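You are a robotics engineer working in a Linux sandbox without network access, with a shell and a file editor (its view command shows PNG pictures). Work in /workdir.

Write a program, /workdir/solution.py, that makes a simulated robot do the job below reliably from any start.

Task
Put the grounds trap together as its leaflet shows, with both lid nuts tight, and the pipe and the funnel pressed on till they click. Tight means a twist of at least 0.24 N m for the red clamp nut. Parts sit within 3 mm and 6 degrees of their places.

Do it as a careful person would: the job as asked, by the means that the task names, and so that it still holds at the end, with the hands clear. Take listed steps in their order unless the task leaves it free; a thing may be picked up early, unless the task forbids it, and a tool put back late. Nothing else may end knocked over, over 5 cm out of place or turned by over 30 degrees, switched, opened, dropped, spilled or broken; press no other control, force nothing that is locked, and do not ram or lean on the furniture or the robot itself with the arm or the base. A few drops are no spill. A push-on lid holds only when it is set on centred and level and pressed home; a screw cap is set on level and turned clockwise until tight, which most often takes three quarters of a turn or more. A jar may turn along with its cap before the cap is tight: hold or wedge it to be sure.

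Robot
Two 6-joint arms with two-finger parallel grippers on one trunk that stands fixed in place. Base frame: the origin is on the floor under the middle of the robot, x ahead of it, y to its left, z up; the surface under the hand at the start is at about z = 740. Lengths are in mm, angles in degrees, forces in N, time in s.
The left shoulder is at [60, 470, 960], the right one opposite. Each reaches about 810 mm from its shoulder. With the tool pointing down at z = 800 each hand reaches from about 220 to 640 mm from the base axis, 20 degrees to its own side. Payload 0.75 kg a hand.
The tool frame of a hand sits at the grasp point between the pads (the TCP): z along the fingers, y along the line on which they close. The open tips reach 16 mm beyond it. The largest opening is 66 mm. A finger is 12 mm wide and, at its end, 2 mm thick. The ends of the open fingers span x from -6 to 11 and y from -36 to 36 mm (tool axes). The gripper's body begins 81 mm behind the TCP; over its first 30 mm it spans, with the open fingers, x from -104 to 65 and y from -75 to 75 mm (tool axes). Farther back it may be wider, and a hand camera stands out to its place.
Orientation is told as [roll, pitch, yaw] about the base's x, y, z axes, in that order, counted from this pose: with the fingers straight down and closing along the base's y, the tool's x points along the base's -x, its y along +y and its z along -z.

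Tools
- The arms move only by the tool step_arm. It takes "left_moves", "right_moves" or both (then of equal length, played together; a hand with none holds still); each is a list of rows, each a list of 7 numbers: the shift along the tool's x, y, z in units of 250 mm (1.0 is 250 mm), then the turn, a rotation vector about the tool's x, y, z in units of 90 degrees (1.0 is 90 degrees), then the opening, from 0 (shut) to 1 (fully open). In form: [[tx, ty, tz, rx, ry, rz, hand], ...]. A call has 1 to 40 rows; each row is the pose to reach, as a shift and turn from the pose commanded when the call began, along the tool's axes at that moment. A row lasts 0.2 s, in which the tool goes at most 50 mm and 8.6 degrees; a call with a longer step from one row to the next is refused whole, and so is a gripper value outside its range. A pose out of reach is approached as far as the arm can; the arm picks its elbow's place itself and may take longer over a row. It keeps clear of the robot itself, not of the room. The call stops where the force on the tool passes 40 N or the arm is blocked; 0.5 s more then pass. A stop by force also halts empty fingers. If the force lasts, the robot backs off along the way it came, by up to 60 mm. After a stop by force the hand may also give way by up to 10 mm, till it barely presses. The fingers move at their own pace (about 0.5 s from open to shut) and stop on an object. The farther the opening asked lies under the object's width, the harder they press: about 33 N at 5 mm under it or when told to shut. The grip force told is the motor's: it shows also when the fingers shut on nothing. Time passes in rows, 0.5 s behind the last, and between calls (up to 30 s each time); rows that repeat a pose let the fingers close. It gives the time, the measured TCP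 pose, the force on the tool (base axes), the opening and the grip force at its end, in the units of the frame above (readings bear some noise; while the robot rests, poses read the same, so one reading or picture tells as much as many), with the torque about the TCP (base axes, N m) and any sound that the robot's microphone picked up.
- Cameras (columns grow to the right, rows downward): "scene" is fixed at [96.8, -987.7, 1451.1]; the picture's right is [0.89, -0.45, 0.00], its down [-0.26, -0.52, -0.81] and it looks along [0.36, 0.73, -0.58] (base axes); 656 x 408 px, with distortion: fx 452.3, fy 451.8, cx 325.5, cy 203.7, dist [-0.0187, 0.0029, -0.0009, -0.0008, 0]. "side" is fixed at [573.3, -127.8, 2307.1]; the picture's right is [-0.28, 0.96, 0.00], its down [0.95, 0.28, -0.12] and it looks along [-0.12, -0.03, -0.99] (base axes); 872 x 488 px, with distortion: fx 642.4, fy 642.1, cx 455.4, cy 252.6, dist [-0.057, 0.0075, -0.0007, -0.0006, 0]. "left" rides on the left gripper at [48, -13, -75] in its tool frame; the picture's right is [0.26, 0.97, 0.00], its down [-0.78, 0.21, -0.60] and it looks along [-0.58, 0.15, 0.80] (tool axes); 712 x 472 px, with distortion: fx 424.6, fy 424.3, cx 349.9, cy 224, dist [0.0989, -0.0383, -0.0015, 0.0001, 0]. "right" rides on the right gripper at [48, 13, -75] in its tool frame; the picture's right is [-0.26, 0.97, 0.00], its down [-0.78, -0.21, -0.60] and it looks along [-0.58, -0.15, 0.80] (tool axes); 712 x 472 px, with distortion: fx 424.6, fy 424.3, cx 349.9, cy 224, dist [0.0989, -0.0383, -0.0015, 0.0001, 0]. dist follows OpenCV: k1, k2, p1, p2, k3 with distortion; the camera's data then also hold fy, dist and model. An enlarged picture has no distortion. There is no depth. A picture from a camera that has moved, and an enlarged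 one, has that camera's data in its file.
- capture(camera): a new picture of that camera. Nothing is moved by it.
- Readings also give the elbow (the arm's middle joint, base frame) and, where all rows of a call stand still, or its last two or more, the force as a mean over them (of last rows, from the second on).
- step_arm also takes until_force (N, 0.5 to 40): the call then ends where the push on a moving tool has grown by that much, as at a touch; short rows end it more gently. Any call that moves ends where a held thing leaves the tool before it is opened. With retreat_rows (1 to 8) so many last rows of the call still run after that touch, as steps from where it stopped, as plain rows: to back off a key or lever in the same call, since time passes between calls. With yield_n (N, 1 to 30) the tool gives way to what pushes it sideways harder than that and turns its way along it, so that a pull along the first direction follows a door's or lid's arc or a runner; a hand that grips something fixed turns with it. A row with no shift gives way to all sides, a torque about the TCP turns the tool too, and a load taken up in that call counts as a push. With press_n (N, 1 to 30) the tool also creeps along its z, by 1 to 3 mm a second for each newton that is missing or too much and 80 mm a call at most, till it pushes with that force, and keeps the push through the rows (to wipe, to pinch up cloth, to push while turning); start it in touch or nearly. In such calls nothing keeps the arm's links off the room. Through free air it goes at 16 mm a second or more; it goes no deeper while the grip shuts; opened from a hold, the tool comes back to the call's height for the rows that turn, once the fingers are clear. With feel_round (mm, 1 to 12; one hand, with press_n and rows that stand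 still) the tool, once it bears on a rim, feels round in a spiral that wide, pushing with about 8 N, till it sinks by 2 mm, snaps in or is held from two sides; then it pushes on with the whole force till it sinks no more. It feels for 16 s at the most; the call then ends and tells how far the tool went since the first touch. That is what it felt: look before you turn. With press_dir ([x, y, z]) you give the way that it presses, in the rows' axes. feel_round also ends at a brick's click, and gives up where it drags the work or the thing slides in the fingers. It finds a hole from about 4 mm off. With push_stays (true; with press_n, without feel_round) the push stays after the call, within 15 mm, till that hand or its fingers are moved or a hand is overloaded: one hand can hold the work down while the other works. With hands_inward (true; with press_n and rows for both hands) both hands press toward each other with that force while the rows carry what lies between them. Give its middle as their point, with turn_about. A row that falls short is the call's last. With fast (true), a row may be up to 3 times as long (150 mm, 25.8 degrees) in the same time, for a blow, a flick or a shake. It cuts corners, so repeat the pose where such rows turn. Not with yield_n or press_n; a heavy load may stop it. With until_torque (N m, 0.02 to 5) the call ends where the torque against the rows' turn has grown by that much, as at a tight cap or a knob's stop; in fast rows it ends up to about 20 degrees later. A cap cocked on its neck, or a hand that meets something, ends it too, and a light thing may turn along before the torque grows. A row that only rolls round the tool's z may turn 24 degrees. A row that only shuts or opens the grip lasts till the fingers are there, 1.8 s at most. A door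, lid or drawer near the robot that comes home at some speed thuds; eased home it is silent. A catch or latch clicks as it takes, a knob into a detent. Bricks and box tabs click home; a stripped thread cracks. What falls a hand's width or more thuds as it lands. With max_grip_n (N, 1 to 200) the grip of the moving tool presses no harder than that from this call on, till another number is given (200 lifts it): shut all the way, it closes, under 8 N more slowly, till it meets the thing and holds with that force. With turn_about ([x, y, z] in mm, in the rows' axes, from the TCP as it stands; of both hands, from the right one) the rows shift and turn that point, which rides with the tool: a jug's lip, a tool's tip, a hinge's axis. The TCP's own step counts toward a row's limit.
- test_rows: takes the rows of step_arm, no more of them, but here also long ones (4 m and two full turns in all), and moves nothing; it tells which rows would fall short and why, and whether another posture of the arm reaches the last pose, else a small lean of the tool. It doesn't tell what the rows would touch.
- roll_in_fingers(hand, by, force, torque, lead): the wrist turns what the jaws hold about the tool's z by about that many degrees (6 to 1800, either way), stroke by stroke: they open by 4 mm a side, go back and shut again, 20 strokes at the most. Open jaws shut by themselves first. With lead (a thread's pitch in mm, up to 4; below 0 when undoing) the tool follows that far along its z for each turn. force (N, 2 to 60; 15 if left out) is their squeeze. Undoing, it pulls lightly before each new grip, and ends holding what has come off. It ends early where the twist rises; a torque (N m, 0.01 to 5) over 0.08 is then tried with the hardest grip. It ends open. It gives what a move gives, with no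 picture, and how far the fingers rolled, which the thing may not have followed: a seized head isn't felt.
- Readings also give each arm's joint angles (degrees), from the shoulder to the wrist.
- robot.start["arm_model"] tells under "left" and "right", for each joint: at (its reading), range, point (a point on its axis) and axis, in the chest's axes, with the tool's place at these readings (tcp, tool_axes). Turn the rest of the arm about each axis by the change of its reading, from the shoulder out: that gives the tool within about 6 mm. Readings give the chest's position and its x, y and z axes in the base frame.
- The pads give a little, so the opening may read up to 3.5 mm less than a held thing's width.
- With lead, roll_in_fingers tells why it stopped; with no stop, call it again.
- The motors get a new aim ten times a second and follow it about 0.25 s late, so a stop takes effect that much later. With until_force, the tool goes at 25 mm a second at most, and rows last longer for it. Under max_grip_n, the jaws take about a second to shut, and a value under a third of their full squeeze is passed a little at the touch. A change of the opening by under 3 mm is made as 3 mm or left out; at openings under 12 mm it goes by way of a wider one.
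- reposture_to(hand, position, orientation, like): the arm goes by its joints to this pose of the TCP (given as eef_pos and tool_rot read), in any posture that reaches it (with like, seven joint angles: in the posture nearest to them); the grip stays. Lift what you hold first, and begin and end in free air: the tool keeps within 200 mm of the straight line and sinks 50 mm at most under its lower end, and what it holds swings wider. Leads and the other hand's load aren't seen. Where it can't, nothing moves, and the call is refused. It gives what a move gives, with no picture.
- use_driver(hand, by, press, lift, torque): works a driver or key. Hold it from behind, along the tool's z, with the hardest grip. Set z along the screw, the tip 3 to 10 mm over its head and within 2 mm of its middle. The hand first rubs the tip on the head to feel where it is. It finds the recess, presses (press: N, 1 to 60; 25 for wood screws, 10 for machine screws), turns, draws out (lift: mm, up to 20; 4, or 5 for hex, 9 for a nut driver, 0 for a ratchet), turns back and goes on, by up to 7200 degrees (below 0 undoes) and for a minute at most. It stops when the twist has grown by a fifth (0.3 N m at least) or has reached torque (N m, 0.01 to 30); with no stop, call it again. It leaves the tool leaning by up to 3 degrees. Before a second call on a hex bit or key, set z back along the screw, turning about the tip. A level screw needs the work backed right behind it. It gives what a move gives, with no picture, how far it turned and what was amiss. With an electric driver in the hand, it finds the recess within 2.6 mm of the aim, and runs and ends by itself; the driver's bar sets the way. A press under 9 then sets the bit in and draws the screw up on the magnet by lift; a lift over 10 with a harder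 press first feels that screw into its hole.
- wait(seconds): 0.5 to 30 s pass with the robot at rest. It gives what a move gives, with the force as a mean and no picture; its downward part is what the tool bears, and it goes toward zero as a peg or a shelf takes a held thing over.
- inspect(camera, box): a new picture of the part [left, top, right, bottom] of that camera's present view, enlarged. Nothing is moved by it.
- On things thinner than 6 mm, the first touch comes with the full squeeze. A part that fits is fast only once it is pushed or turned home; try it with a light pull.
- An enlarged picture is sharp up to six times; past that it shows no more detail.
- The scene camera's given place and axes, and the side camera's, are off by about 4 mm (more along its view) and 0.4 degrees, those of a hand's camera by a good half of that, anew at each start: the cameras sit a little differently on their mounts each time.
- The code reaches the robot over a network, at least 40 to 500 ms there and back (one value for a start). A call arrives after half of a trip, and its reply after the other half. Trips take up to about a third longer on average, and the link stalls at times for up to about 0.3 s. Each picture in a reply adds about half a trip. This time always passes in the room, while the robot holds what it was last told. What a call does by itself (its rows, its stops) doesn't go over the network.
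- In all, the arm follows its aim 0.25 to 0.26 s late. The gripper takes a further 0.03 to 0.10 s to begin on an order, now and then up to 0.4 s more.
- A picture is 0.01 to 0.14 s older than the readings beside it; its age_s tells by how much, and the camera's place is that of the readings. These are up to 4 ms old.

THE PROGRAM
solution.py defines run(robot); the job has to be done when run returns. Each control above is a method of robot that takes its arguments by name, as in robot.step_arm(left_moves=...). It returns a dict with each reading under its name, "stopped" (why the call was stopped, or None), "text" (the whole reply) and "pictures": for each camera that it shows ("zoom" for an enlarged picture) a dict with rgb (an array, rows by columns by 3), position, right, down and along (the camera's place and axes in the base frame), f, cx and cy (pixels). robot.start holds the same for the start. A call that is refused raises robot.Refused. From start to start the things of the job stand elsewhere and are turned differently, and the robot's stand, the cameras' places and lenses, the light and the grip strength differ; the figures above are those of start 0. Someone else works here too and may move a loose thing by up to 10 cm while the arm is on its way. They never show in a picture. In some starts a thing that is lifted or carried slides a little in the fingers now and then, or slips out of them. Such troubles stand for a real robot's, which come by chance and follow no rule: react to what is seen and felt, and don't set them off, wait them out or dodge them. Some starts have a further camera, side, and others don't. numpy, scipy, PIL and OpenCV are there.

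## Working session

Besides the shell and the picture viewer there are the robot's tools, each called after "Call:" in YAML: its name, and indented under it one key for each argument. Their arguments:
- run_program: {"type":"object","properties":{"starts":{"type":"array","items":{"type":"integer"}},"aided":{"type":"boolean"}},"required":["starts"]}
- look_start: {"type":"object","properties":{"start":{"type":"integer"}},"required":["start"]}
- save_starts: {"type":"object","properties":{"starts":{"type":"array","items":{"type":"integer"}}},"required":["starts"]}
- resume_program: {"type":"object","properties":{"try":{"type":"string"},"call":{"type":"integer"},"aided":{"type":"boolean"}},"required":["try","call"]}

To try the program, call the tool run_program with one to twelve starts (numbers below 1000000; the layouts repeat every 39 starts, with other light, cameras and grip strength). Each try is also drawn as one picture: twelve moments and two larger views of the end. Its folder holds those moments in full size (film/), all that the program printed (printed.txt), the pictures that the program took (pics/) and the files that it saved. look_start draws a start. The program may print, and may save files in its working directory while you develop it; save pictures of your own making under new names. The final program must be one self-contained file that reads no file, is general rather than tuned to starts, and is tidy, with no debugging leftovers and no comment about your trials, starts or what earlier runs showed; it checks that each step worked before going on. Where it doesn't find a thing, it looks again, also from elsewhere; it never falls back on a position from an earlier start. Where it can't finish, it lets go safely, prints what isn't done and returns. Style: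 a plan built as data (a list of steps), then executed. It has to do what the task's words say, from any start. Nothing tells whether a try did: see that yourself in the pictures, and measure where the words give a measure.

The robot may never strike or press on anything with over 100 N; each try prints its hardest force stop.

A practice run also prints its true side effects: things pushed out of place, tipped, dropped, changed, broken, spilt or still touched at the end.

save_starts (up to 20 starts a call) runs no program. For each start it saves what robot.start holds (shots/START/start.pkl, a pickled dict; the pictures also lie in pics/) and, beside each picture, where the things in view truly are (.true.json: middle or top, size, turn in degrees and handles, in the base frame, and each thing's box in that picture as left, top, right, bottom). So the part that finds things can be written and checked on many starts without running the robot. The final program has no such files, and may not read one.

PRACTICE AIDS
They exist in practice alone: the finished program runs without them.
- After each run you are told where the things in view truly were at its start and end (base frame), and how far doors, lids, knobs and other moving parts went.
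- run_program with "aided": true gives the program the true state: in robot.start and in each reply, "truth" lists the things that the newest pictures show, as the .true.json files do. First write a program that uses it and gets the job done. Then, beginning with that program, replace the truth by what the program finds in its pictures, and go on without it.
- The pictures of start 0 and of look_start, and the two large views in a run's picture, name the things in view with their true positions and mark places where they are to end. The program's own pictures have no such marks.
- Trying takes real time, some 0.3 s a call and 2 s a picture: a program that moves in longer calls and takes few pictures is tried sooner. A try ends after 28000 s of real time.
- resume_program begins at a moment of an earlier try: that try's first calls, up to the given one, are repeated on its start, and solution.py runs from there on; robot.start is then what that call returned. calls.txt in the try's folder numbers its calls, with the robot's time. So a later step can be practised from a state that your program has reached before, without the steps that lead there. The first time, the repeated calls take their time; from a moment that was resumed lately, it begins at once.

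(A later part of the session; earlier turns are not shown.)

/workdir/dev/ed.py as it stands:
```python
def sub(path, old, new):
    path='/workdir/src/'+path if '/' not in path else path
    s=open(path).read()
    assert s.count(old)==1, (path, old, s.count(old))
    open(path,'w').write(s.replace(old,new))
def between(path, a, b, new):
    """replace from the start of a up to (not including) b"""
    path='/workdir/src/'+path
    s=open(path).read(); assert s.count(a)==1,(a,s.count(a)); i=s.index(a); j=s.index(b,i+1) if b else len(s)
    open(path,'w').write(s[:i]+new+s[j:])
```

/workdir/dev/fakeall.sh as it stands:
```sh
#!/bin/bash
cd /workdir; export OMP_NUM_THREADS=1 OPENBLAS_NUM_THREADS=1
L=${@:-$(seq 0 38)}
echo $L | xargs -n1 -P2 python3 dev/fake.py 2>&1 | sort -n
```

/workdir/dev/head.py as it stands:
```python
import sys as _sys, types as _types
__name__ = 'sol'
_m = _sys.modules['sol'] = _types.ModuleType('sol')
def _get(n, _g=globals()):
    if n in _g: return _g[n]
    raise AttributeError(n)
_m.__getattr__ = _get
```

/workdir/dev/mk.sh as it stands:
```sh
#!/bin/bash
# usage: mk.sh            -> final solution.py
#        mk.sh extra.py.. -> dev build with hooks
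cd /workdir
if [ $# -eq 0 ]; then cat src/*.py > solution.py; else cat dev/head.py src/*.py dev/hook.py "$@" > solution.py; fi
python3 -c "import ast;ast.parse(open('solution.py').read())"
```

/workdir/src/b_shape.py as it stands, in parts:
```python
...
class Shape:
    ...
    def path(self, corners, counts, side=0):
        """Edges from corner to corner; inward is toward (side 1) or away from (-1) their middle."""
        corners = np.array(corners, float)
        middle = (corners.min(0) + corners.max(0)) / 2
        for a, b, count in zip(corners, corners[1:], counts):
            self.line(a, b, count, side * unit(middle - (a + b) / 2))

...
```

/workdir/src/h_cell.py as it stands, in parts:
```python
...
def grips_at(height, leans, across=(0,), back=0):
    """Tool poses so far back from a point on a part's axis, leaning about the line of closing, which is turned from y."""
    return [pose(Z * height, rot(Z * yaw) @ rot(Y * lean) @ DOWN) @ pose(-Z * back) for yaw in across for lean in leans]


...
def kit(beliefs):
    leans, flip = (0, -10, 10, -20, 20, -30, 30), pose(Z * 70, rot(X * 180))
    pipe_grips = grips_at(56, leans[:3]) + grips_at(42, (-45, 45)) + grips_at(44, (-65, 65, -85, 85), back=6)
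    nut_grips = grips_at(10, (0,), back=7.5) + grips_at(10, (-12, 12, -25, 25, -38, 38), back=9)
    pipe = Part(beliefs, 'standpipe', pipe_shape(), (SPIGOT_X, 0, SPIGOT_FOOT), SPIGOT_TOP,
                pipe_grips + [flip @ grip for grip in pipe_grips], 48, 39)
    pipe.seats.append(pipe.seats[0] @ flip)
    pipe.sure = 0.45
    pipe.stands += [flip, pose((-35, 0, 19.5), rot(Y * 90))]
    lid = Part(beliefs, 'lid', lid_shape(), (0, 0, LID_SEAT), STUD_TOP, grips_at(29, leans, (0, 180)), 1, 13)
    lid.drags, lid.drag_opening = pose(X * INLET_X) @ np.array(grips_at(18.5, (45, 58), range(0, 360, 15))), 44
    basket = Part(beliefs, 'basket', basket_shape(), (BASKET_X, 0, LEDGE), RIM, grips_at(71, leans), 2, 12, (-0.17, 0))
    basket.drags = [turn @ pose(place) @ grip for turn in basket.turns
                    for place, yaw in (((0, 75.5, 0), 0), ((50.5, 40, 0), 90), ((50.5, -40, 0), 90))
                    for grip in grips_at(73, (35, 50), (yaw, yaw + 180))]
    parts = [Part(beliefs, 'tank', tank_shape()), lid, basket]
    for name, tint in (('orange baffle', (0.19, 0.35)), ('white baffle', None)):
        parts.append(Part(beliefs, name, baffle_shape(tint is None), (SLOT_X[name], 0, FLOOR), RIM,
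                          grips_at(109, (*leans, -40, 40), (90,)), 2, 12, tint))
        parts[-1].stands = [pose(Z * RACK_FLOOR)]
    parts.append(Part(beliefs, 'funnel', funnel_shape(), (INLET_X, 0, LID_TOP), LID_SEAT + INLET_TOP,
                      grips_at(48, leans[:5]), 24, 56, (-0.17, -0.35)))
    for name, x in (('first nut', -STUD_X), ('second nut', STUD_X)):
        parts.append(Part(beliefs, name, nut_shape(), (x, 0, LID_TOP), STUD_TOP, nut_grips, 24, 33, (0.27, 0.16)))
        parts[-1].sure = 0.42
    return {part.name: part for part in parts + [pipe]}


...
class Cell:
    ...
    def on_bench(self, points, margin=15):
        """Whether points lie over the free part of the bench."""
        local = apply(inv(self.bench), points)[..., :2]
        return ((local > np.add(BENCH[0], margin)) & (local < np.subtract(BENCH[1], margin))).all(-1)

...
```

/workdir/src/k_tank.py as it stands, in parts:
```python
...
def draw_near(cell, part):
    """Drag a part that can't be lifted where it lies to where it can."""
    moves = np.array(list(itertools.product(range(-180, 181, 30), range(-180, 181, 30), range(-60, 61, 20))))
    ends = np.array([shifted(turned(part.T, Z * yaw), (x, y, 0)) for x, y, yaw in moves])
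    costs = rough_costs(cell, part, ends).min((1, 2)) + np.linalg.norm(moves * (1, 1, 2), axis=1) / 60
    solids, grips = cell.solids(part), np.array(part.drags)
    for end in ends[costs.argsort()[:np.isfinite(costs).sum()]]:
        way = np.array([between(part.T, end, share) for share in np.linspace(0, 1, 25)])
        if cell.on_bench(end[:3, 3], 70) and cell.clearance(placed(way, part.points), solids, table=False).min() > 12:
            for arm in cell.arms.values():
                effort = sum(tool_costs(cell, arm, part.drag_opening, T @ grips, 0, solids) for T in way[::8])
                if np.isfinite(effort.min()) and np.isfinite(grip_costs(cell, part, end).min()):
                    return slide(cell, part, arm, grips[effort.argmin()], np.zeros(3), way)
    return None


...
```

```bash
cd /workdir && cat dev/fake.py && cat > /tmp/e.py <<'E'
import sys; sys.path.insert(0,'dev')
from ed import *
sub('h_cell.py',"grips_at(18.5, (45, 58), range(0, 360, 15))","grips_at(18.5, (44, 48, 52), range(0, 360, 5))")
sub('k_tank.py',"cell.on_bench(end[:3, 3], 70)","cell.on_bench(end[:3, 3], 45)")
E
python3 /tmp/e.py && timeout 300 python3 dev/fake.py 16 v 2>&1 | cut -c1-200 | tail -30
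```

```text
# kinematic fake: planning only.  fake.py 0 1 2 ... (v = verbose)
import sys,traceback
exec(open('/workdir/dev/lib.py').read())
VERB='v' in sys.argv
LOG=[]
def dbg(*a):
    LOG.append(a)
    if VERB: print('   ',*a)
class R: pass
def world(s):
    r=R(); r.start=pickle.load(open(f'/workdir/shots/{s}/start.pkl','rb')); cell=Cell(r); th=things(s)
    for k,n in dict(tank='tank',white='white baffle',orange='orange baffle',basket='basket',lid='lid',pipe='standpipe',nut0='first nut',nut1='second nut',funnel='funnel').items():
        p,t=cell.parts[n],th[k]; x,y,z=t['centre']
        if k=='pipe' and t['tilt']>45: p.rest(flat(x,y,TABLE+19.5,t['yaw']+90)@pose(-35*X,rot(Y*90)),1,1)
        else: p.rest(flat(x,y,TABLE,t['yaw'])@p.stands[0],1,1)
    o,w=cell.parts['orange baffle'],cell.parts['white baffle']; ac=o.centre()-w.centre()
    cell.set_bench(flat(*w.T[:2,3],TABLE,np.degrees(np.arctan2(-ac[0],ac[1]))))
    for a in cell.arms.values(): a.q=a.parked.astype(float).copy(); a.in_step=True; a.friction.terms*=0
    return cell
N=dict(rows=0,calls=0,pics=0,take=0,slide=0,worst=99,where='')
def follow(self,path,free=True,forces=None,**o):
    N['calls']+=1+len(path)//40; N['rows']+=len(path)+3*free
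    if free:
        c=min(CELL.arm_clearance(self,q) for q in path[::2])
        if c<N['worst']: N['worst']=c; N['where']=traceback.extract_stack()[-3].name
    self.q=np.array(path[-1]); return None
def grip(self,op):
    N['calls']+=1; self.asked=self.opening=float(op)
    if op==0:
        t=self.tool()[:3,3]; p=min(CELL.known(),key=lambda p:min(norm((p.T@g)[:3,3]-t) for g in p.grips) if len(p.grips) else 20); self.opening=p.width-1
def roll(self,angle,step=0,**o):
    self.q=self.q.copy(); self.q[5]=angle; self.opening=32; N['calls']+=1; N['rows']+=15
    for r in range(0,360,45):
        c=CELL.arm_clearance(self,self.q+np.eye(6)[5]*r)
        if c<N['worst']: N['worst']=c; N['where']='roll'
    return 'torque' if 'until_torque' in o and 'press_n' not in o else None
def call(self,*a,**k): self.reply={'stopped':'torque','time':0}
Arm.roll,Arm.call=roll,call
R.roll_in_fingers=None
def feel(self,goal,step,force):
    self.follow(self.path_to(goal,step),free=False); return False
def look(self,cams,parts,around=None):
    N['pics']+=len(cams); self.known(); return {p:list(cams) for p in parts}
Arm.follow,Arm.grip,Arm.feel,Cell.look=follow,grip,feel,look
Arm.resync=Arm.ease=lambda s:None
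Arm.push=Arm.feel_round=lambda s,*a:True
def lower(arm,at):
    arm.follow(arm.path_to(at(0),5),free=False); return 0
_take,_slide=take,slide
def take(cell,part,onward):
    N['take']+=1; return _take(cell,part,onward)
def slide(*a):
    N['slide']+=1; return _slide(*a)
WAY=[]
_clear=clear_way
def clear_way(cell,way):
    WAY[:]=list(way); return _clear(cell,way)
def plot(cell,tag):
    im=np.full((640,1500,3),255,np.uint8); f=lambda p:np.rint(np.c_[(800-p[:,1]),(760-p[:,0])]).astype(np.int32)
    for b in cell.fixtures: cv2.polylines(im,[f(apply(b.T,corners_of(b.low,b.high)[[0,2,6,4]]))],True,(128,128,128),2)
    cv2.polylines(im,[f(apply(cell.bench,corners_of((*BENCH[0],0),(*BENCH[1],0))[[0,2,6,4]]))],True,(0,128,128),2)
    for p in cell.known():
        for u in f(apply(p.T,p.points)): cv2.circle(im,tuple(u),3,(0,0,200) if 'nut' in p.name else (200,0,0) if p.name=='funnel' else (0,0,0),-1)
    for T in WAY[::3]+WAY[-1:]: cv2.polylines(im,[f(apply(T,corners_of((-140,-85,0),(140,85,0))[[0,2,6,4]]))],True,(0,180,0),2)
    cv2.putText(im,tag,(10,50),0,1.8,(0,0,255),3); return cv2.resize(im,None,fx=.3,fy=.3,interpolation=cv2.INTER_AREA)
if _name=='__main__':
  ims=[]
  for s in [int(a) for a in sys.argv[1:] if a.isdigit()]:
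    CELL=cell=world(s); N.update(rows=0,calls=0,pics=0,take=0,slide=0,worst=99); t0=time.process_time(); LOG.clear(); res='ok'; ims.append(plot(cell,str(s)))
    try:
        for row in PLAN[3:]:
            if VERB: print(row[0],'%.0fs'%(time.process_time()-t0))
            globals()[row[1].__name__](cell,*[cell.parts[row[2]]] if row[2] else [])
            if row[1].__name__=='bring_tank': ims.append(plot(cell,str(s))); tk=N['take']
    except Trouble as e:
        res='FAIL %s: %s'%(row[0],e)
        if VERB: traceback.print_exc()
        if len(ims)%2: ims.append(plot(cell,str(s))); tk=-1
    print(s,res,'rows %d'%N['rows'],'calls %d pics %d takes %d (clear %d) slides %d arms %.0f %s cpu %.0f'%(N['calls'],N['pics'],N['take'],tk,N['slide'],N['worst'],N['where'],time.process_time()-t0),cell.tank.T[:2,3].round(),round(yaw_of(cell.tank.T)),'maxcost %.0f'%max([float(l[-1].split()[1]) for l in LOG if l[0]=='grasp']+[0]),flush=True)
  cv2.imwrite(f'/workdir/v/plan{s}.png',ims[-1])
    lined up change 0.0 miss [-0.  0.  0.] [-0. -0. -0.] doubt [20.41, 21.79, 21.32, 3.5, 3.65, 5.34]
    lowered first nut [ 0. -0. -0. -0. -0. -0.] F [0.  0.2 0. ] 
    nut seen [ 0. -0. -0.]
    first turn -138 166 [ 0. -0.  0.] F [0.  0.2 0. ] [0.03, 0.01, 0.02]  
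    straddle [-0. -0. -2.] [ 0.  0. -0.] [-0. -0. -2.  0.  0. -0.]
    stroke t0 166 32 F [0.  0.2 0. ] [0.03, 0.01, 0.02]  
    straddle [ 1.43 -1.4  -2.  ] [ 0.  0. -0.] [ 0.  0. -0.  0.  0.  0.]
    stroke t0 -121 32 F [0.  0.2 0. ] [0.03, 0.01, 0.02]  
    confirm first nut [ 0. -0.  0.] [ 0.  0. -0.] 
tighten the second nut 36s
    grasp second nut right 0 0 miss [ 0. -0.  0. -0.  0. -0.] open 32 cost 9.4
    lined up change 0.0 miss [-0. -0.  3.] [-0.  0. -0.] doubt [23.89, 19.18, 23.48, 3.98, 3.19, 5.3]
    lined up change 0.0 miss [ 0. -0. -0.] [-0.  0.  0.] doubt [23.89, 19.24, 23.47, 3.98, 3.19, 5.31]
    lowered second nut [ 0. -0.  0. -0.  0.  0.] F [-0.3  0.2 -0.4] 
    nut seen [ 0. -0.  0.]
    first turn -143 166 [ 0. -0.  0.] F [-0.3  0.2 -0.4] [-0.01, -0.01, -0.01]  
    straddle [ 0. -0. -2.] [ 0. -0.  0.] [ 0. -0. -2.  0. -0.  0.]
    stroke t0 166 32 F [-0.3  0.2 -0.4] [-0.01, -0.01, -0.01]  
    straddle [ 1.15  1.64 -2.  ] [ 0. -0.  0.] [-0.  0.  0.  0. -0.  0.]
    stroke t0 -121 32 F [-0.3  0.2 -0.4] [-0.01, -0.01, -0.01]  
    confirm second nut [0. 0. 0.] [ 0.  0. -0.] 
press the funnel on 37s
    grasp funnel left 0 11 miss [-0.  0. -0.  0.  0.  0.] open 55 cost 4.1
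    lined up change 0.0 miss [-0.  0.  3.] [0. 0. 0.] doubt [21.73, 19.62, 21.95, 3.98, 3.18, 5.31]
    lined up change 0.0 miss [ 0. -0.  0.] [ 0. -0.  0.] doubt [21.74, 19.68, 21.94, 3.98, 3.18, 5.31]
    lowered funnel [ 0. -0.  0. -0. -0. -0.] F [0.  0.2 0. ] 
    pushed in grip True 
    pressed True 
take the hands away 39s
16 ok rows 1962 calls 187 pics 65 takes 11 (clear 3) slides 3 arms 37 move cpu 39 [350. 124.] 47 maxcost 14
```

```bash
cd /workdir && dev/mk.sh /dev/null && (nohup dev/fakeall.sh > /tmp/fakeall.txt 2>&1 &)
```

```text
(no output)
```

Call:
run_program:
  starts: [55]
  aided: true

```text
start 55: the program ran to its end; ended at 1110 s after 421 calls; force stops 0; side effects: none; picture: runs/035_start55/film.png
truly, at the start (base frame, mm): grounds trap tank middle [478.0, 276.0, 813.0], turned 36.0 degrees; white baffle middle [335.0, 330.0, 811.0], turned -45.0 degrees; orange baffle middle [295.0, 370.0, 811.0], turned -45.0 degrees; strainer basket middle [399.0, 500.0, 780.0], turned 35.0 degrees; trap lid middle [703.0, -184.0, 758.0], turned 113.0 degrees; white standpipe middle [367.0, 40.0, 759.0], turned 48.0 degrees; red clamp nut middle [440.0, -11.0, 748.0], turned -138.0 degrees; red clamp nut middle [446.0, -94.0, 748.0], turned -83.0 degrees; blue inlet funnel middle [270.0, 99.0, 765.0], turned -165.0 degrees
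truly, at the end (base frame, mm): grounds trap tank middle [362.0, 124.0, 813.0], turned 46.0 degrees; white baffle middle [350.0, 113.0, 806.0], turned 46.0 degrees; orange baffle middle [398.0, 159.0, 807.0], turned 46.0 degrees; strainer basket middle [305.0, 67.0, 820.0], turned -135.0 degrees; trap lid middle [703.0, -184.0, 758.0], turned 113.0 degrees; white standpipe middle [431.0, 194.0, 819.0], turned -142.0 degrees; red clamp nut middle [430.0, 608.0, 748.0], turned 117.0 degrees; red clamp nut middle [446.0, -94.0, 748.0], turned -83.0 degrees; blue inlet funnel middle [260.0, 452.0, 765.0], turned -15.0 degrees
the standpipe is not where it was
no clear way for the left arm
no clear way for the left arm
no clear way for the left arm
no clear way for the left arm
the basket sits 2.4 mm off its place
the basket sits 2.6 mm off its place
the lid cannot be brought into a good grip
the lid cannot be brought into a good grip
the lid cannot be brought into a good grip
the lid cannot be brought into a good grip
the lid cannot be brought into a good grip
the lid cannot be brought into a good grip
Not done: put the lid on; tighten the first nut; tighten the second nut; press the funnel on; take the hands away
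```

```bash
cd /workdir && cat /tmp/fakeall.txt | cut -c1-170 && cut -c1-210 runs/035_start55/dbg.txt | grep -v '  try ' | head -220
```

```text
0 ok rows 1927 calls 200 pics 68 takes 12 (clear 4) slides 4 arms 16 watch cpu 34 [323.  48.] -92 maxcost 16
1 ok rows 1837 calls 184 pics 65 takes 11 (clear 3) slides 3 arms 21 watch cpu 29 [280.  12.] -90 maxcost 16
2 ok rows 1634 calls 165 pics 61 takes 11 (clear 3) slides 1 arms 25 roll cpu 26 [319.  68.] 70 maxcost 17
3 ok rows 2047 calls 195 pics 66 takes 12 (clear 4) slides 3 arms 29 roll cpu 37 [320.  72.] -90 maxcost 22
4 ok rows 1737 calls 167 pics 61 takes 11 (clear 3) slides 1 arms 18 take cpu 28 [339.  53.] -111 maxcost 18
5 ok rows 1833 calls 190 pics 67 takes 11 (clear 3) slides 4 arms 18 take cpu 32 [317. -30.] -91 maxcost 25
6 ok rows 1776 calls 175 pics 63 takes 11 (clear 3) slides 2 arms 27 park cpu 27 [346.  55.] -85 maxcost 15
7 ok rows 2028 calls 194 pics 66 takes 12 (clear 4) slides 3 arms 24 park cpu 32 [328.  47.] -85 maxcost 16
8 ok rows 2138 calls 214 pics 69 takes 13 (clear 5) slides 4 arms 28 park cpu 62 [320.  97.] 91 maxcost 14
9 ok rows 1792 calls 168 pics 61 takes 11 (clear 3) slides 1 arms 21 roll cpu 28 [336.  96.] 57 maxcost 16
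10 ok rows 1770 calls 166 pics 61 takes 11 (clear 3) slides 1 arms 29 watch cpu 34 [359. 113.] -93 maxcost 17
11 ok rows 1855 calls 185 pics 68 takes 10 (clear 2) slides 5 arms 24 watch cpu 70 [394. 102.] 31 maxcost 17
12 ok rows 1787 calls 167 pics 61 takes 11 (clear 3) slides 1 arms 21 roll cpu 34 [356.  84.] -97 maxcost 17
13 ok rows 1990 calls 195 pics 67 takes 11 (clear 3) slides 4 arms 26 take cpu 33 [295.   9.] -86 maxcost 15
14 ok rows 1943 calls 183 pics 65 takes 11 (clear 3) slides 3 arms 22 take cpu 50 [347.  99.] -125 maxcost 28
15 ok rows 1526 calls 149 pics 59 takes 9 (clear 1) slides 1 arms 21 watch cpu 25 [405.  86.] 82 maxcost 18
16 ok rows 1962 calls 187 pics 65 takes 11 (clear 3) slides 3 arms 37 move cpu 37 [350. 124.] 47 maxcost 14
17 ok rows 1922 calls 195 pics 66 takes 12 (clear 4) slides 3 arms 16 park cpu 35 [284.   9.] -92 maxcost 18
18 ok rows 1837 calls 192 pics 67 takes 11 (clear 3) slides 4 arms 32 take cpu 32 [339.  39.] -90 maxcost 28
19 ok rows 1882 calls 178 pics 63 takes 11 (clear 3) slides 2 arms 35 take cpu 31 [329.  21.] -87 maxcost 17
20 ok rows 1756 calls 173 pics 63 takes 11 (clear 3) slides 2 arms 26 park cpu 40 [328.  74.] -92 maxcost 18
21 ok rows 1791 calls 176 pics 63 takes 11 (clear 3) slides 2 arms 34 watch cpu 41 [308. 143.] -101 maxcost 31
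22 ok rows 2115 calls 215 pics 68 takes 14 (clear 6) slides 3 arms 31 park cpu 32 [293.  50.] -88 maxcost 13
23 ok rows 1758 calls 174 pics 62 takes 12 (clear 4) slides 1 arms 23 watch cpu 29 [347. 136.] -108 maxcost 18
24 ok rows 2021 calls 195 pics 65 takes 13 (clear 5) slides 2 arms 25 watch cpu 29 [334. -12.] -96 maxcost 21
25 ok rows 1571 calls 156 pics 60 takes 10 (clear 2) slides 1 arms 31 watch cpu 21 [356. 130.] -114 maxcost 16
26 ok rows 1776 calls 175 pics 63 takes 11 (clear 3) slides 2 arms 21 watch cpu 23 [324.   9.] -92 maxcost 17
27 ok rows 1827 calls 178 pics 63 takes 11 (clear 3) slides 2 arms 22 approach cpu 36 [367.   9.] -127 maxcost 16
28 ok rows 1574 calls 157 pics 60 takes 10 (clear 2) slides 1 arms 22 watch cpu 30 [366.  44.] -106 maxcost 16
29 ok rows 2167 calls 213 pics 69 takes 13 (clear 5) slides 4 arms 16 watch cpu 51 [315.  45.] -93 maxcost 24
30 ok rows 1747 calls 175 pics 63 takes 11 (clear 3) slides 2 arms 42 put_down cpu 26 [325.  28.] -91 maxcost 18
31 ok rows 1912 calls 184 pics 65 takes 11 (clear 3) slides 3 arms 22 watch cpu 33 [311.  16.] -83 maxcost 17
32 ok rows 1473 calls 146 pics 59 takes 9 (clear 1) slides 1 arms 32 watch cpu 29 [367. 124.] -120 maxcost 17
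33 ok rows 2011 calls 189 pics 64 takes 12 (clear 4) slides 2 arms 19 take cpu 23 [305. -14.] -89 maxcost 15
34 ok rows 1823 calls 186 pics 64 takes 12 (clear 4) slides 2 arms 18 park cpu 30 [287.  57.] -93 maxcost 18
35 ok rows 1586 calls 161 pics 62 takes 10 (clear 2) slides 2 arms 21 watch cpu 42 [358.  83.] -144 maxcost 19
36 ok rows 1875 calls 193 pics 65 takes 13 (clear 5) slides 2 arms 25 park cpu 31 [318.  46.] -90 maxcost 24
37 ok rows 1617 calls 158 pics 60 takes 10 (clear 2) slides 1 arms 16 take cpu 24 [320.  -0.] -106 maxcost 18
38 FAIL slide the white baffle in: no clear way for the right arm rows 629 calls 69 pics 13 takes 6 (clear 4) slides 2 arms 19 watch cpu 23 [342.  -6.] 52 maxcost 22
[0] == checkpoint step (<function find_tank at 0x7f3c7acbc680>, None) t=0 pics 0
[9] == checkpoint step (<function calibrate at 0x7f3c7acbc720>, None) t=29 pics 2
[12] look 0.3s tank 0.58(2908) d4.0/0.8
[14] look 0.2s tank 0.65(2312) d0.6/0.0
[17] look 0.3s tank 0.63(2571) d1.4/0.2
[21] look 0.5s tank 0.62(2720) d10.1/1.4
[25] look 0.3s tank 0.65(2918) d3.4/0.5
[27] look 0.3s tank 0.65(2535) d0.3/0.1
[27] == checkpoint step (<function find_parts at 0x7f3c7acbc7c0>, None) t=78 pics 8
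[54] == checkpoint step (<function bring_tank at 0x7f3c7acbc5e0>, None) t=162 pics 23
[54] chart [475.  274.3] 36 stay 142.8 best 141.6 goal [459.7 278.5] 45 None
[54] == checkpoint step (<function press_on at 0x7f3c7acbd1c0>, 'standpipe') t=162 pics 23
[54] stopover standpipe [366.7  38.4 759.4] (array([365. , -10. , 759.5]), array([-1.,  0.,  0.]))
[56] look 0.1s standp 0.00(337) d0.0/0.0
[56] TROUBLE Missing('the standpipe is not where it was') 
[60] stopover standpipe [343.  126.3 759.4] (array([400. ,  60. , 759.5]), array([1., 0., 0.]))
[63] look 0.2s standp 0.80(182) d0.7/0.0
[66] grasp standpipe left 14 46 miss [-0.1  0.3 -0.7 -0.1  0.1 -0.1] open 37.8 cost 21.6
[67] TROUBLE Trouble('no clear way for the left arm') 
[70] put down True [ 0.7 -0.1 -0.4 -0.1 -0.2 -0.1] F [-0.2  0.8 -0.7]
[74] chart [475.1 274.2] 36 stay 150.2 best 147.7 goal [498.6 260.9] 45 (array([383.1, 156.2]), '39')
[74] stopover lid [ 707.9 -184.4  757.9] None
[74] stopover standpipe [344.1 125.6 759.4] (array([470., 550., 775.]), array([ 0., -0., -1.]))
[76] look 0.2s standp 0.80(184) d0.4/0.0
[80] grasp standpipe left 14 0 miss [-0.5  0.7  0.3  0.   0.1  0.1] open 37.8 cost 25.4
[81] TROUBLE Trouble('no clear way for the left arm') 
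[84] put down True [ 0.8 -1.1  0.  -0.1  0.1  0. ] F [ 0.  -1.8  3.1]
[120] chart [475.1 274.5] 36 stay 149.9 best 147.5 goal [498.6 260.9] 45 (array([383.2, 156.4]), '39')
[120] stopover lid [ 710.1 -190.2  757.9] None
[120] stopover standpipe [356.8 128.3 759.5] (array([505., 550., 775.]), array([0., 0., 1.]))
[122] look 0.2s standp 0.83(182) d2.4/0.2
[126] grasp standpipe left 5 3 miss [ 1.  -0.2  0.7 -0.  -0.1  0. ] open 36.9 cost 27.6
[127] TROUBLE Trouble('no clear way for the left arm') 
[130] put down False [ 0.4 -0.7  0.2 -0.1  0.1  0. ] F [-2.1  4.6  3.9]
[133] chart [475.1 274.5] 36 stay 149.7 best 148.9 goal [502.2 236.2] 65 (array([383.2, 156.4]), '39')
[133] stopover lid [ 710.1 -190.2  757.9] None
[133] stopover standpipe [355.6 129.5 759.5] (array([505., 550., 775.]), array([0., 0., 1.]))
[135] look 0.2s standp 0.85(179) d11.6/0.9
[138] grasp standpipe left 5 0 miss [ 0.6 -0.5  0.1 -0.  -0.   0.2] open 37.8 cost 27.6
[139] TROUBLE Trouble('no clear way for the left arm') 
[142] put down False [ 0.4  0.1  0.1  0.  -0.2  0.3] F [-3.   5.3  4.9]
[145] chart [476.  275.5] 36 stay 150.1 best 147.7 goal [498.6 260.9] 45 (array([384.3, 157.3]), '39')
[145] stopover lid [ 710.1 -190.2  757.9] None
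[145] stopover standpipe [346.2 123.2 759.4] (array([505., 550., 775.]), array([0., 0., 1.]))
[147] look 0.2s standp 0.80(183) d0.9/0.2
[150] grasp standpipe left 5 0 miss [ 0.7 -0.8  1.5 -0.2 -0.2  0.3] open 37.5 cost 20.6
[155] put down False [ 1.4 -0.1 -0.3  0.1 -0.3  0. ] F [-4.1 -2.8  3.2]
[158] stopover funnel [268.   97.9 765.1] (array([260., 445., 765.]), array([0., 0., 1.]))
[160] look 0.2s funnel 0.89(357) d2.1/0.0
[163] grasp funnel left 0 12 miss [ 0.1  0.1 -0.5  0.2  0.   0.2] open 53.0 cost 4.4
[168] put down True [-1.8 -0.1  0.4 -0.   0.6  0.3] F [ 2.   0.3 -2. ]
[172] stopover first nut [438.6 -13.8 747.7] (array([425. , 610. , 747.7]), array([0., 0., 1.]))
[175] look 0.2s first  0.66(170) d2.3/0.0
[178] grasp first nut left 2 10 miss [ 0.4  0.7  0.1  0.1  0.  -0. ] open 31.9 cost 8.2
[183] put down True [ 0.9 -0.8  2.   0.1 -0.1 -0. ] F [-0.8 -1.2  5.6]
[187] stopover lid [ 710.1 -190.2  757.9] None
[187] stopover lid [ 710.1 -190.2  757.9] None
[187] stopover lid [ 710.1 -190.2  757.9] None
[187] stopover lid [ 710.1 -190.2  757.9] None
[189] look 0.3s tank 0.61(938) d0.4/0.2
[193] slid tank left [139.  42. 112.] [-10.6  -2.8   0. ] 31 miss [29.5 59.4  1.1  1.  -0.7  3. ] F [ 0.  -0.9  0.3] 3.1
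[199] look 0.4s tank 0.52(2741) d3.7/2.6
[199] chart [417.2 214.5] 41 stay 111.0 best 98.2 goal [357.5 147.4] 45 (array([352.8, 113.6]), '44')
[199] stopover lid [ 710.1 -190.2  757.9] None
[199] stopover lid [ 710.1 -190.2  757.9] None
[199] stopover lid [ 710.1 -190.2  757.9] None
[199] stopover lid [ 710.1 -190.2  757.9] None
[199] stopover lid [ 710.1 -190.2  757.9] None
[202] look 0.2s tank 0.62(784) d0.4/0.0
[206] slid tank left [139.  42. 112.] [-10.6  -2.8   0. ] 25 miss [14.1 25.3 -1.3  0.9 -0.4  2.3] F [12.  17.3 -6.1] 3.1
[212] look 0.3s tank 0.54(2681) d11.8/2.1
[212] chart [360.5 122.3] 46 stay 95.6 best 95.4 goal [350.6 112.1] 45 None
[215] look 0.2s standp 0.47(408) d2.3/0.2
[218] grasp standpipe left 0 16 miss [-0.1  0.   0.6  0.1  0.1  0.1] open 37.5 cost 3.9
[219] == checkpoint holding standpipe t=663 pics 53
[225] look 0.9s tank 0.00(409),0.53(1371) d1.1/0.1 | standp 0.53(247),0.55(179) d1.0/0.3
[225] lined up change 1.2 miss [ 0.8 -0.5  3. ] [-0.2 -0.1 -0.1] doubt [0.6, 0.38, 0.44, 0.21, 0.23, 0.65]
[228] look 0.2s tank 0.00(400),0.52(1390) d0.2/0.0 | standp 0.54(243),0.49(215) d0.2/0.1
[228] lined up change 0.2 miss [0.7 0.5 0.1] [ 0.2 -0.  -0.1] doubt [0.51, 0.32, 0.37, 0.16, 0.18, 0.65]
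[230] aimed [0.6 0.2 0.1 0.3 0.5 0. ]
[231] lowered standpipe [ 0.6 -0.3 -0.8  0.1 -0.1  0. ] F [-1.2  1.4  1.3] TRUE [98.3 -1.  80. ] yaw 173.0 tilt 1.0
[238] pushed in grip True TRUE [98.3 -1.  79. ] yaw 172.0 tilt 0.0
[242] pressed True TRUE [98.3 -1.  79. ] yaw 172.0 tilt 0.0
[242] == checkpoint step (<function set_in at 0x7f3c7acbd080>, 'white baffle') t=704 pics 57
[246] look 0.3s white  0.55(679) d1.9/2.5
[251] grasp white baffle left 0 0 miss [-0.4  0.3  0.6  0.   0.1 -0.2] open 12.1 cost 3.9
[252] == checkpoint holding white baffle t=728 pics 58
[257] look 1.0s tank 0.47(1085),0.57(2262) d0.7/0.1 | white  0.59(121),0.76(775) d6.4/3.4
[257] lined up change 6.6 miss [ 0.7 -1.   5.5] [-0.4  3.3  0.2] doubt [0.24, 0.34, 0.43, 0.14, 0.15, 0.14]
[260] look 0.3s tank 0.45(1151),0.59(2235) d0.1/0.0 | white  0.61(138),0.78(757) d0.2/0.1
[260] lined up change 0.3 miss [1.3 0.6 0.2] [-0.1 -0.   0.1] doubt [0.19, 0.26, 0.35, 0.1, 0.11, 0.1]
[262] aimed [ 0.8 -0.6  0.2  0.3  0.4  0.1]
[265] lowered white baffle [ 0.4 -0.6  0.2 -0.   0.2  0.2] F [ 0.3 -0.3  1.1] TRUE [-15.6   0.3  67. ] yaw -1.0 tilt 1.0
[272] look 0.3s tank 0.62(929),0.62(1843) d0.0/0.0 | white  0.70(141),0.65(327) d1.2/0.3
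[272] confirm white baffle [ 1.  -0.6 -0.6] [ 0.1 -0.2  0.2] TRUE [-16.2   1.   66. ] yaw 0.0 tilt 0.0
[272] == checkpoint step (<function set_in at 0x7f3c7acbd080>, 'orange baffle') t=769 pics 64
[275] look 0.3s orange 0.77(567) d1.4/0.3
[282] grasp orange baffle left 0 0 miss [-0.1 -0.4 -0.4 -0.1  0.1 -0.1] open 10.8 cost 6.5
[283] == checkpoint holding orange baffle t=796 pics 65
[288] look 0.8s tank 0.49(1152),0.57(1732) d0.3/0.0 | orange 0.69(101),0.76(579) d2.5/1.3
[288] lined up change 3.0 miss [0.9 0.2 3.6] [ 0.9 -1.  -0.3] doubt [0.25, 0.37, 0.45, 0.15, 0.15, 0.15]
[291] look 0.2s tank 0.52(1064),0.56(1734) d0.2/0.0 | orange 0.73(100),0.73(575) d0.2/0.0
[291] lined up change 0.2 miss [-0.4  0.3  0.9] [ 0.   0.1 -0.3] doubt [0.19, 0.28, 0.35, 0.11, 0.12, 0.11]
[295] aimed [ 0.4 -0.7  0.3  0.3  0.4  0. ]
[298] lowered orange baffle [ 0.1  0.7 -1.   0.  -0.2  0.1] F [-0.2  0.4 -0.6] TRUE [50.2 -0.2 67. ] yaw 0.0 tilt 0.0
[305] look 0.4s tank 0.53(1029),0.60(1467) d0.1/0.0 | orange 0.55(146),0.72(213) d0.9/0.3
[305] confirm orange baffle [-0.5  0.7 -0.1] [ 0.2  0.1 -0.1] TRUE [50.2 -1.6 67. ] yaw 0.0 tilt 0.0
[305] == checkpoint step (<function set_in at 0x7f3c7acbd080>, 'basket') t=841 pics 71
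[307] look 0.2s basket 0.78(769) d0.3/0.0
[310] grasp basket left 0 0 miss [-0.4 -0.2  0.2 -0.2 -0.1 -0.1] open 12.4 cost 3.0
[311] == checkpoint holding basket t=854 pics 72
[318] look 0.5s tank 0.00(0),0.60(1653) d0.3/0.0 | basket 0.73(129),0.73(1066) d0.8/0.3
[318] lined up change 0.9 miss [ 0.2 -0.9  4.5] [-0.3  0.3  0. ] doubt [0.29, 0.38, 0.41, 0.13, 0.13, 0.11]
[321] look 0.2s tank 0.00(0),0.62(1663) d0.0/0.0 | basket 0.76(121),0.72(1088) d0.1/0.0
[321] lined up change 0.1 miss [ 1.1 -0.4  2.9] [-0.2 -0.1  0. ] doubt [0.23, 0.32, 0.36, 0.1, 0.1, 0.08]
[326] aimed [ 0.4 -1.   0.2  0.2  0.4 -0. ]
[331] lowered basket [ 0.9 -1.7  0.1 -0.6 -0.5  0. ] F [ 0.  -0.7  3.9] TRUE [-80.6  -1.4  80. ] yaw 179.0 tilt 0.0
[338] look 0.5s tank 0.54(627),0.65(1788) d0.4/0.0 | basket 0.65(738),0.74(1033) d2.7/0.2
[338] confirm basket [1.3 2.  0.1] [ 0.1 -0.1 -0.1] TRUE [-80.6  -1.4  80. ] yaw 179.0 tilt 0.0
[338] TROUBLE Trouble('the basket sits 2.4 mm off its place') 
[341] look 0.0s basket 0.65(760) d0.1/0.0
[344] grasp basket left 0 0 miss [-0.  -0.6  1.   0.1 -0.1 -0.1] open 12.4 cost 3.4
[345] == checkpoint holding basket t=925 pics 79
[350] look 0.8s tank 0.00(0),0.62(1656) d0.3/0.0 | basket 0.66(139),0.74(1074) d0.7/0.5
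[350] lined up change 0.8 miss [ 1.3 -1.2  1.9] [-0.2  0.1  0. ] doubt [0.28, 0.37, 0.39, 0.13, 0.12, 0.11]
[352] look 0.2s tank 0.00(0),0.62(1643) d0.0/0.0 | basket 0.64(130),0.72(1080) d0.1/0.0
[352] lined up change 0.1 miss [ 1.3 -1.2  2.1] [-0.3  0.   0. ] doubt [0.21, 0.3, 0.34, 0.1, 0.09, 0.08]
[355] aimed [ 0.3 -0.5  0.3  0.6  0.4 -0. ]
[361] lowered basket [ 0.8 -0.5 -0.2 -0.2 -0.2  0.1] F [-0.8  0.7 -0.6] TRUE [-79.9  -0.7  80. ] yaw 179.0 tilt 0.0
[368] look 0.5s tank 0.54(623),0.67(1791) d0.2/0.0 | basket 0.58(760),0.74(1047) d2.4/0.2
[368] confirm basket [-0.2 -2.6  0. ] [ 0.1 -0.1 -0.1] TRUE [-79.9   3.5  80. ] yaw -180.0 tilt 0.0
[368] TROUBLE Trouble('the basket sits 2.6 mm off its place') 
[368] chart [359.4 122.1] 46 stay 88.5 best 88.4 goal [350.6 112.1] 45 None
[371] look 0.0s basket 0.63(755) d0.1/0.0
[374] grasp basket left 0 0 miss [ 0.7  0.9  0.8 -0.  -0.2  0. ] open 12.4 cost 3.4
[375] == checkpoint holding basket t=988 pics 86
[380] look 0.6s tank 0.00(0),0.64(1646) d0.3/0.0 | basket 0.69(136),0.72(1081) d0.9/0.3
[380] lined up change 0.7 miss [0.3 0.5 3.2] [-0.   0.1 -0.1] doubt [0.28, 0.37, 0.39, 0.13, 0.12, 0.11]
[383] look 0.2s tank 0.00(0),0.65(1633) d0.1/0.0 | basket 0.70(129),0.72(1073) d0.1/0.0
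[383] lined up change 0.1 miss [-0.2  1.   0.2] [ 0.3  0.3 -0.2] doubt [0.22, 0.31, 0.34, 0.1, 0.09, 0.08]
[386] aimed [ 0.3 -0.   0.2  0.5  0.3  0. ]
[391] lowered basket [ 0.1 -0.9  0.1 -0.2 -0.3 -0.1] F [-0.1  0.1  0.1] TRUE [-80.6  -0.   80. ] yaw 179.0 tilt 0.0
[398] look 0.6s tank 0.55(620),0.67(1732) d0.2/0.0 | basket 0.59(748),0.71(1020) d0.5/0.4
[398] confirm basket [ 0.3 -0.6  0. ] [ 0.2 -0.3 -0.2] TRUE [-80.6   1.4  80. ] yaw 179.0 tilt 0.0
[398] == checkpoint step (<function set_in at 0x7f3c7acbd080>, 'lid') t=1027 pics 92
[398] TROUBLE Trouble('the lid cannot be brought into a good grip') 
[398] TROUBLE Trouble('the lid cannot be brought into a good grip') 
[398] chart [359.4 122.3] 46 stay 86.2 best 86.2 goal [350.6 112.1] 45 None
[398] TROUBLE Trouble('the lid cannot be brought into a good grip') 
[421] chart [359.4 122.2] 46 stay 86.2 best 86.2 goal [350.6 112.1] 45 None
[421] TROUBLE Trouble('the lid cannot be brought into a good grip') 
[421] chart [359.4 122.2] 46 stay 86.2 best 86.2 goal [350.6 112.1] 45 None
[421] TROUBLE Trouble('the lid cannot be brought into a good grip') 
[421] chart [359.4 122.2] 46 stay 86.2 best 86.2 goal [350.6 112.1] 45 None
[421] TROUBLE Trouble('the lid cannot be brought into a good grip') 
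[421] END t=1110 pics 103 cpu 341
```

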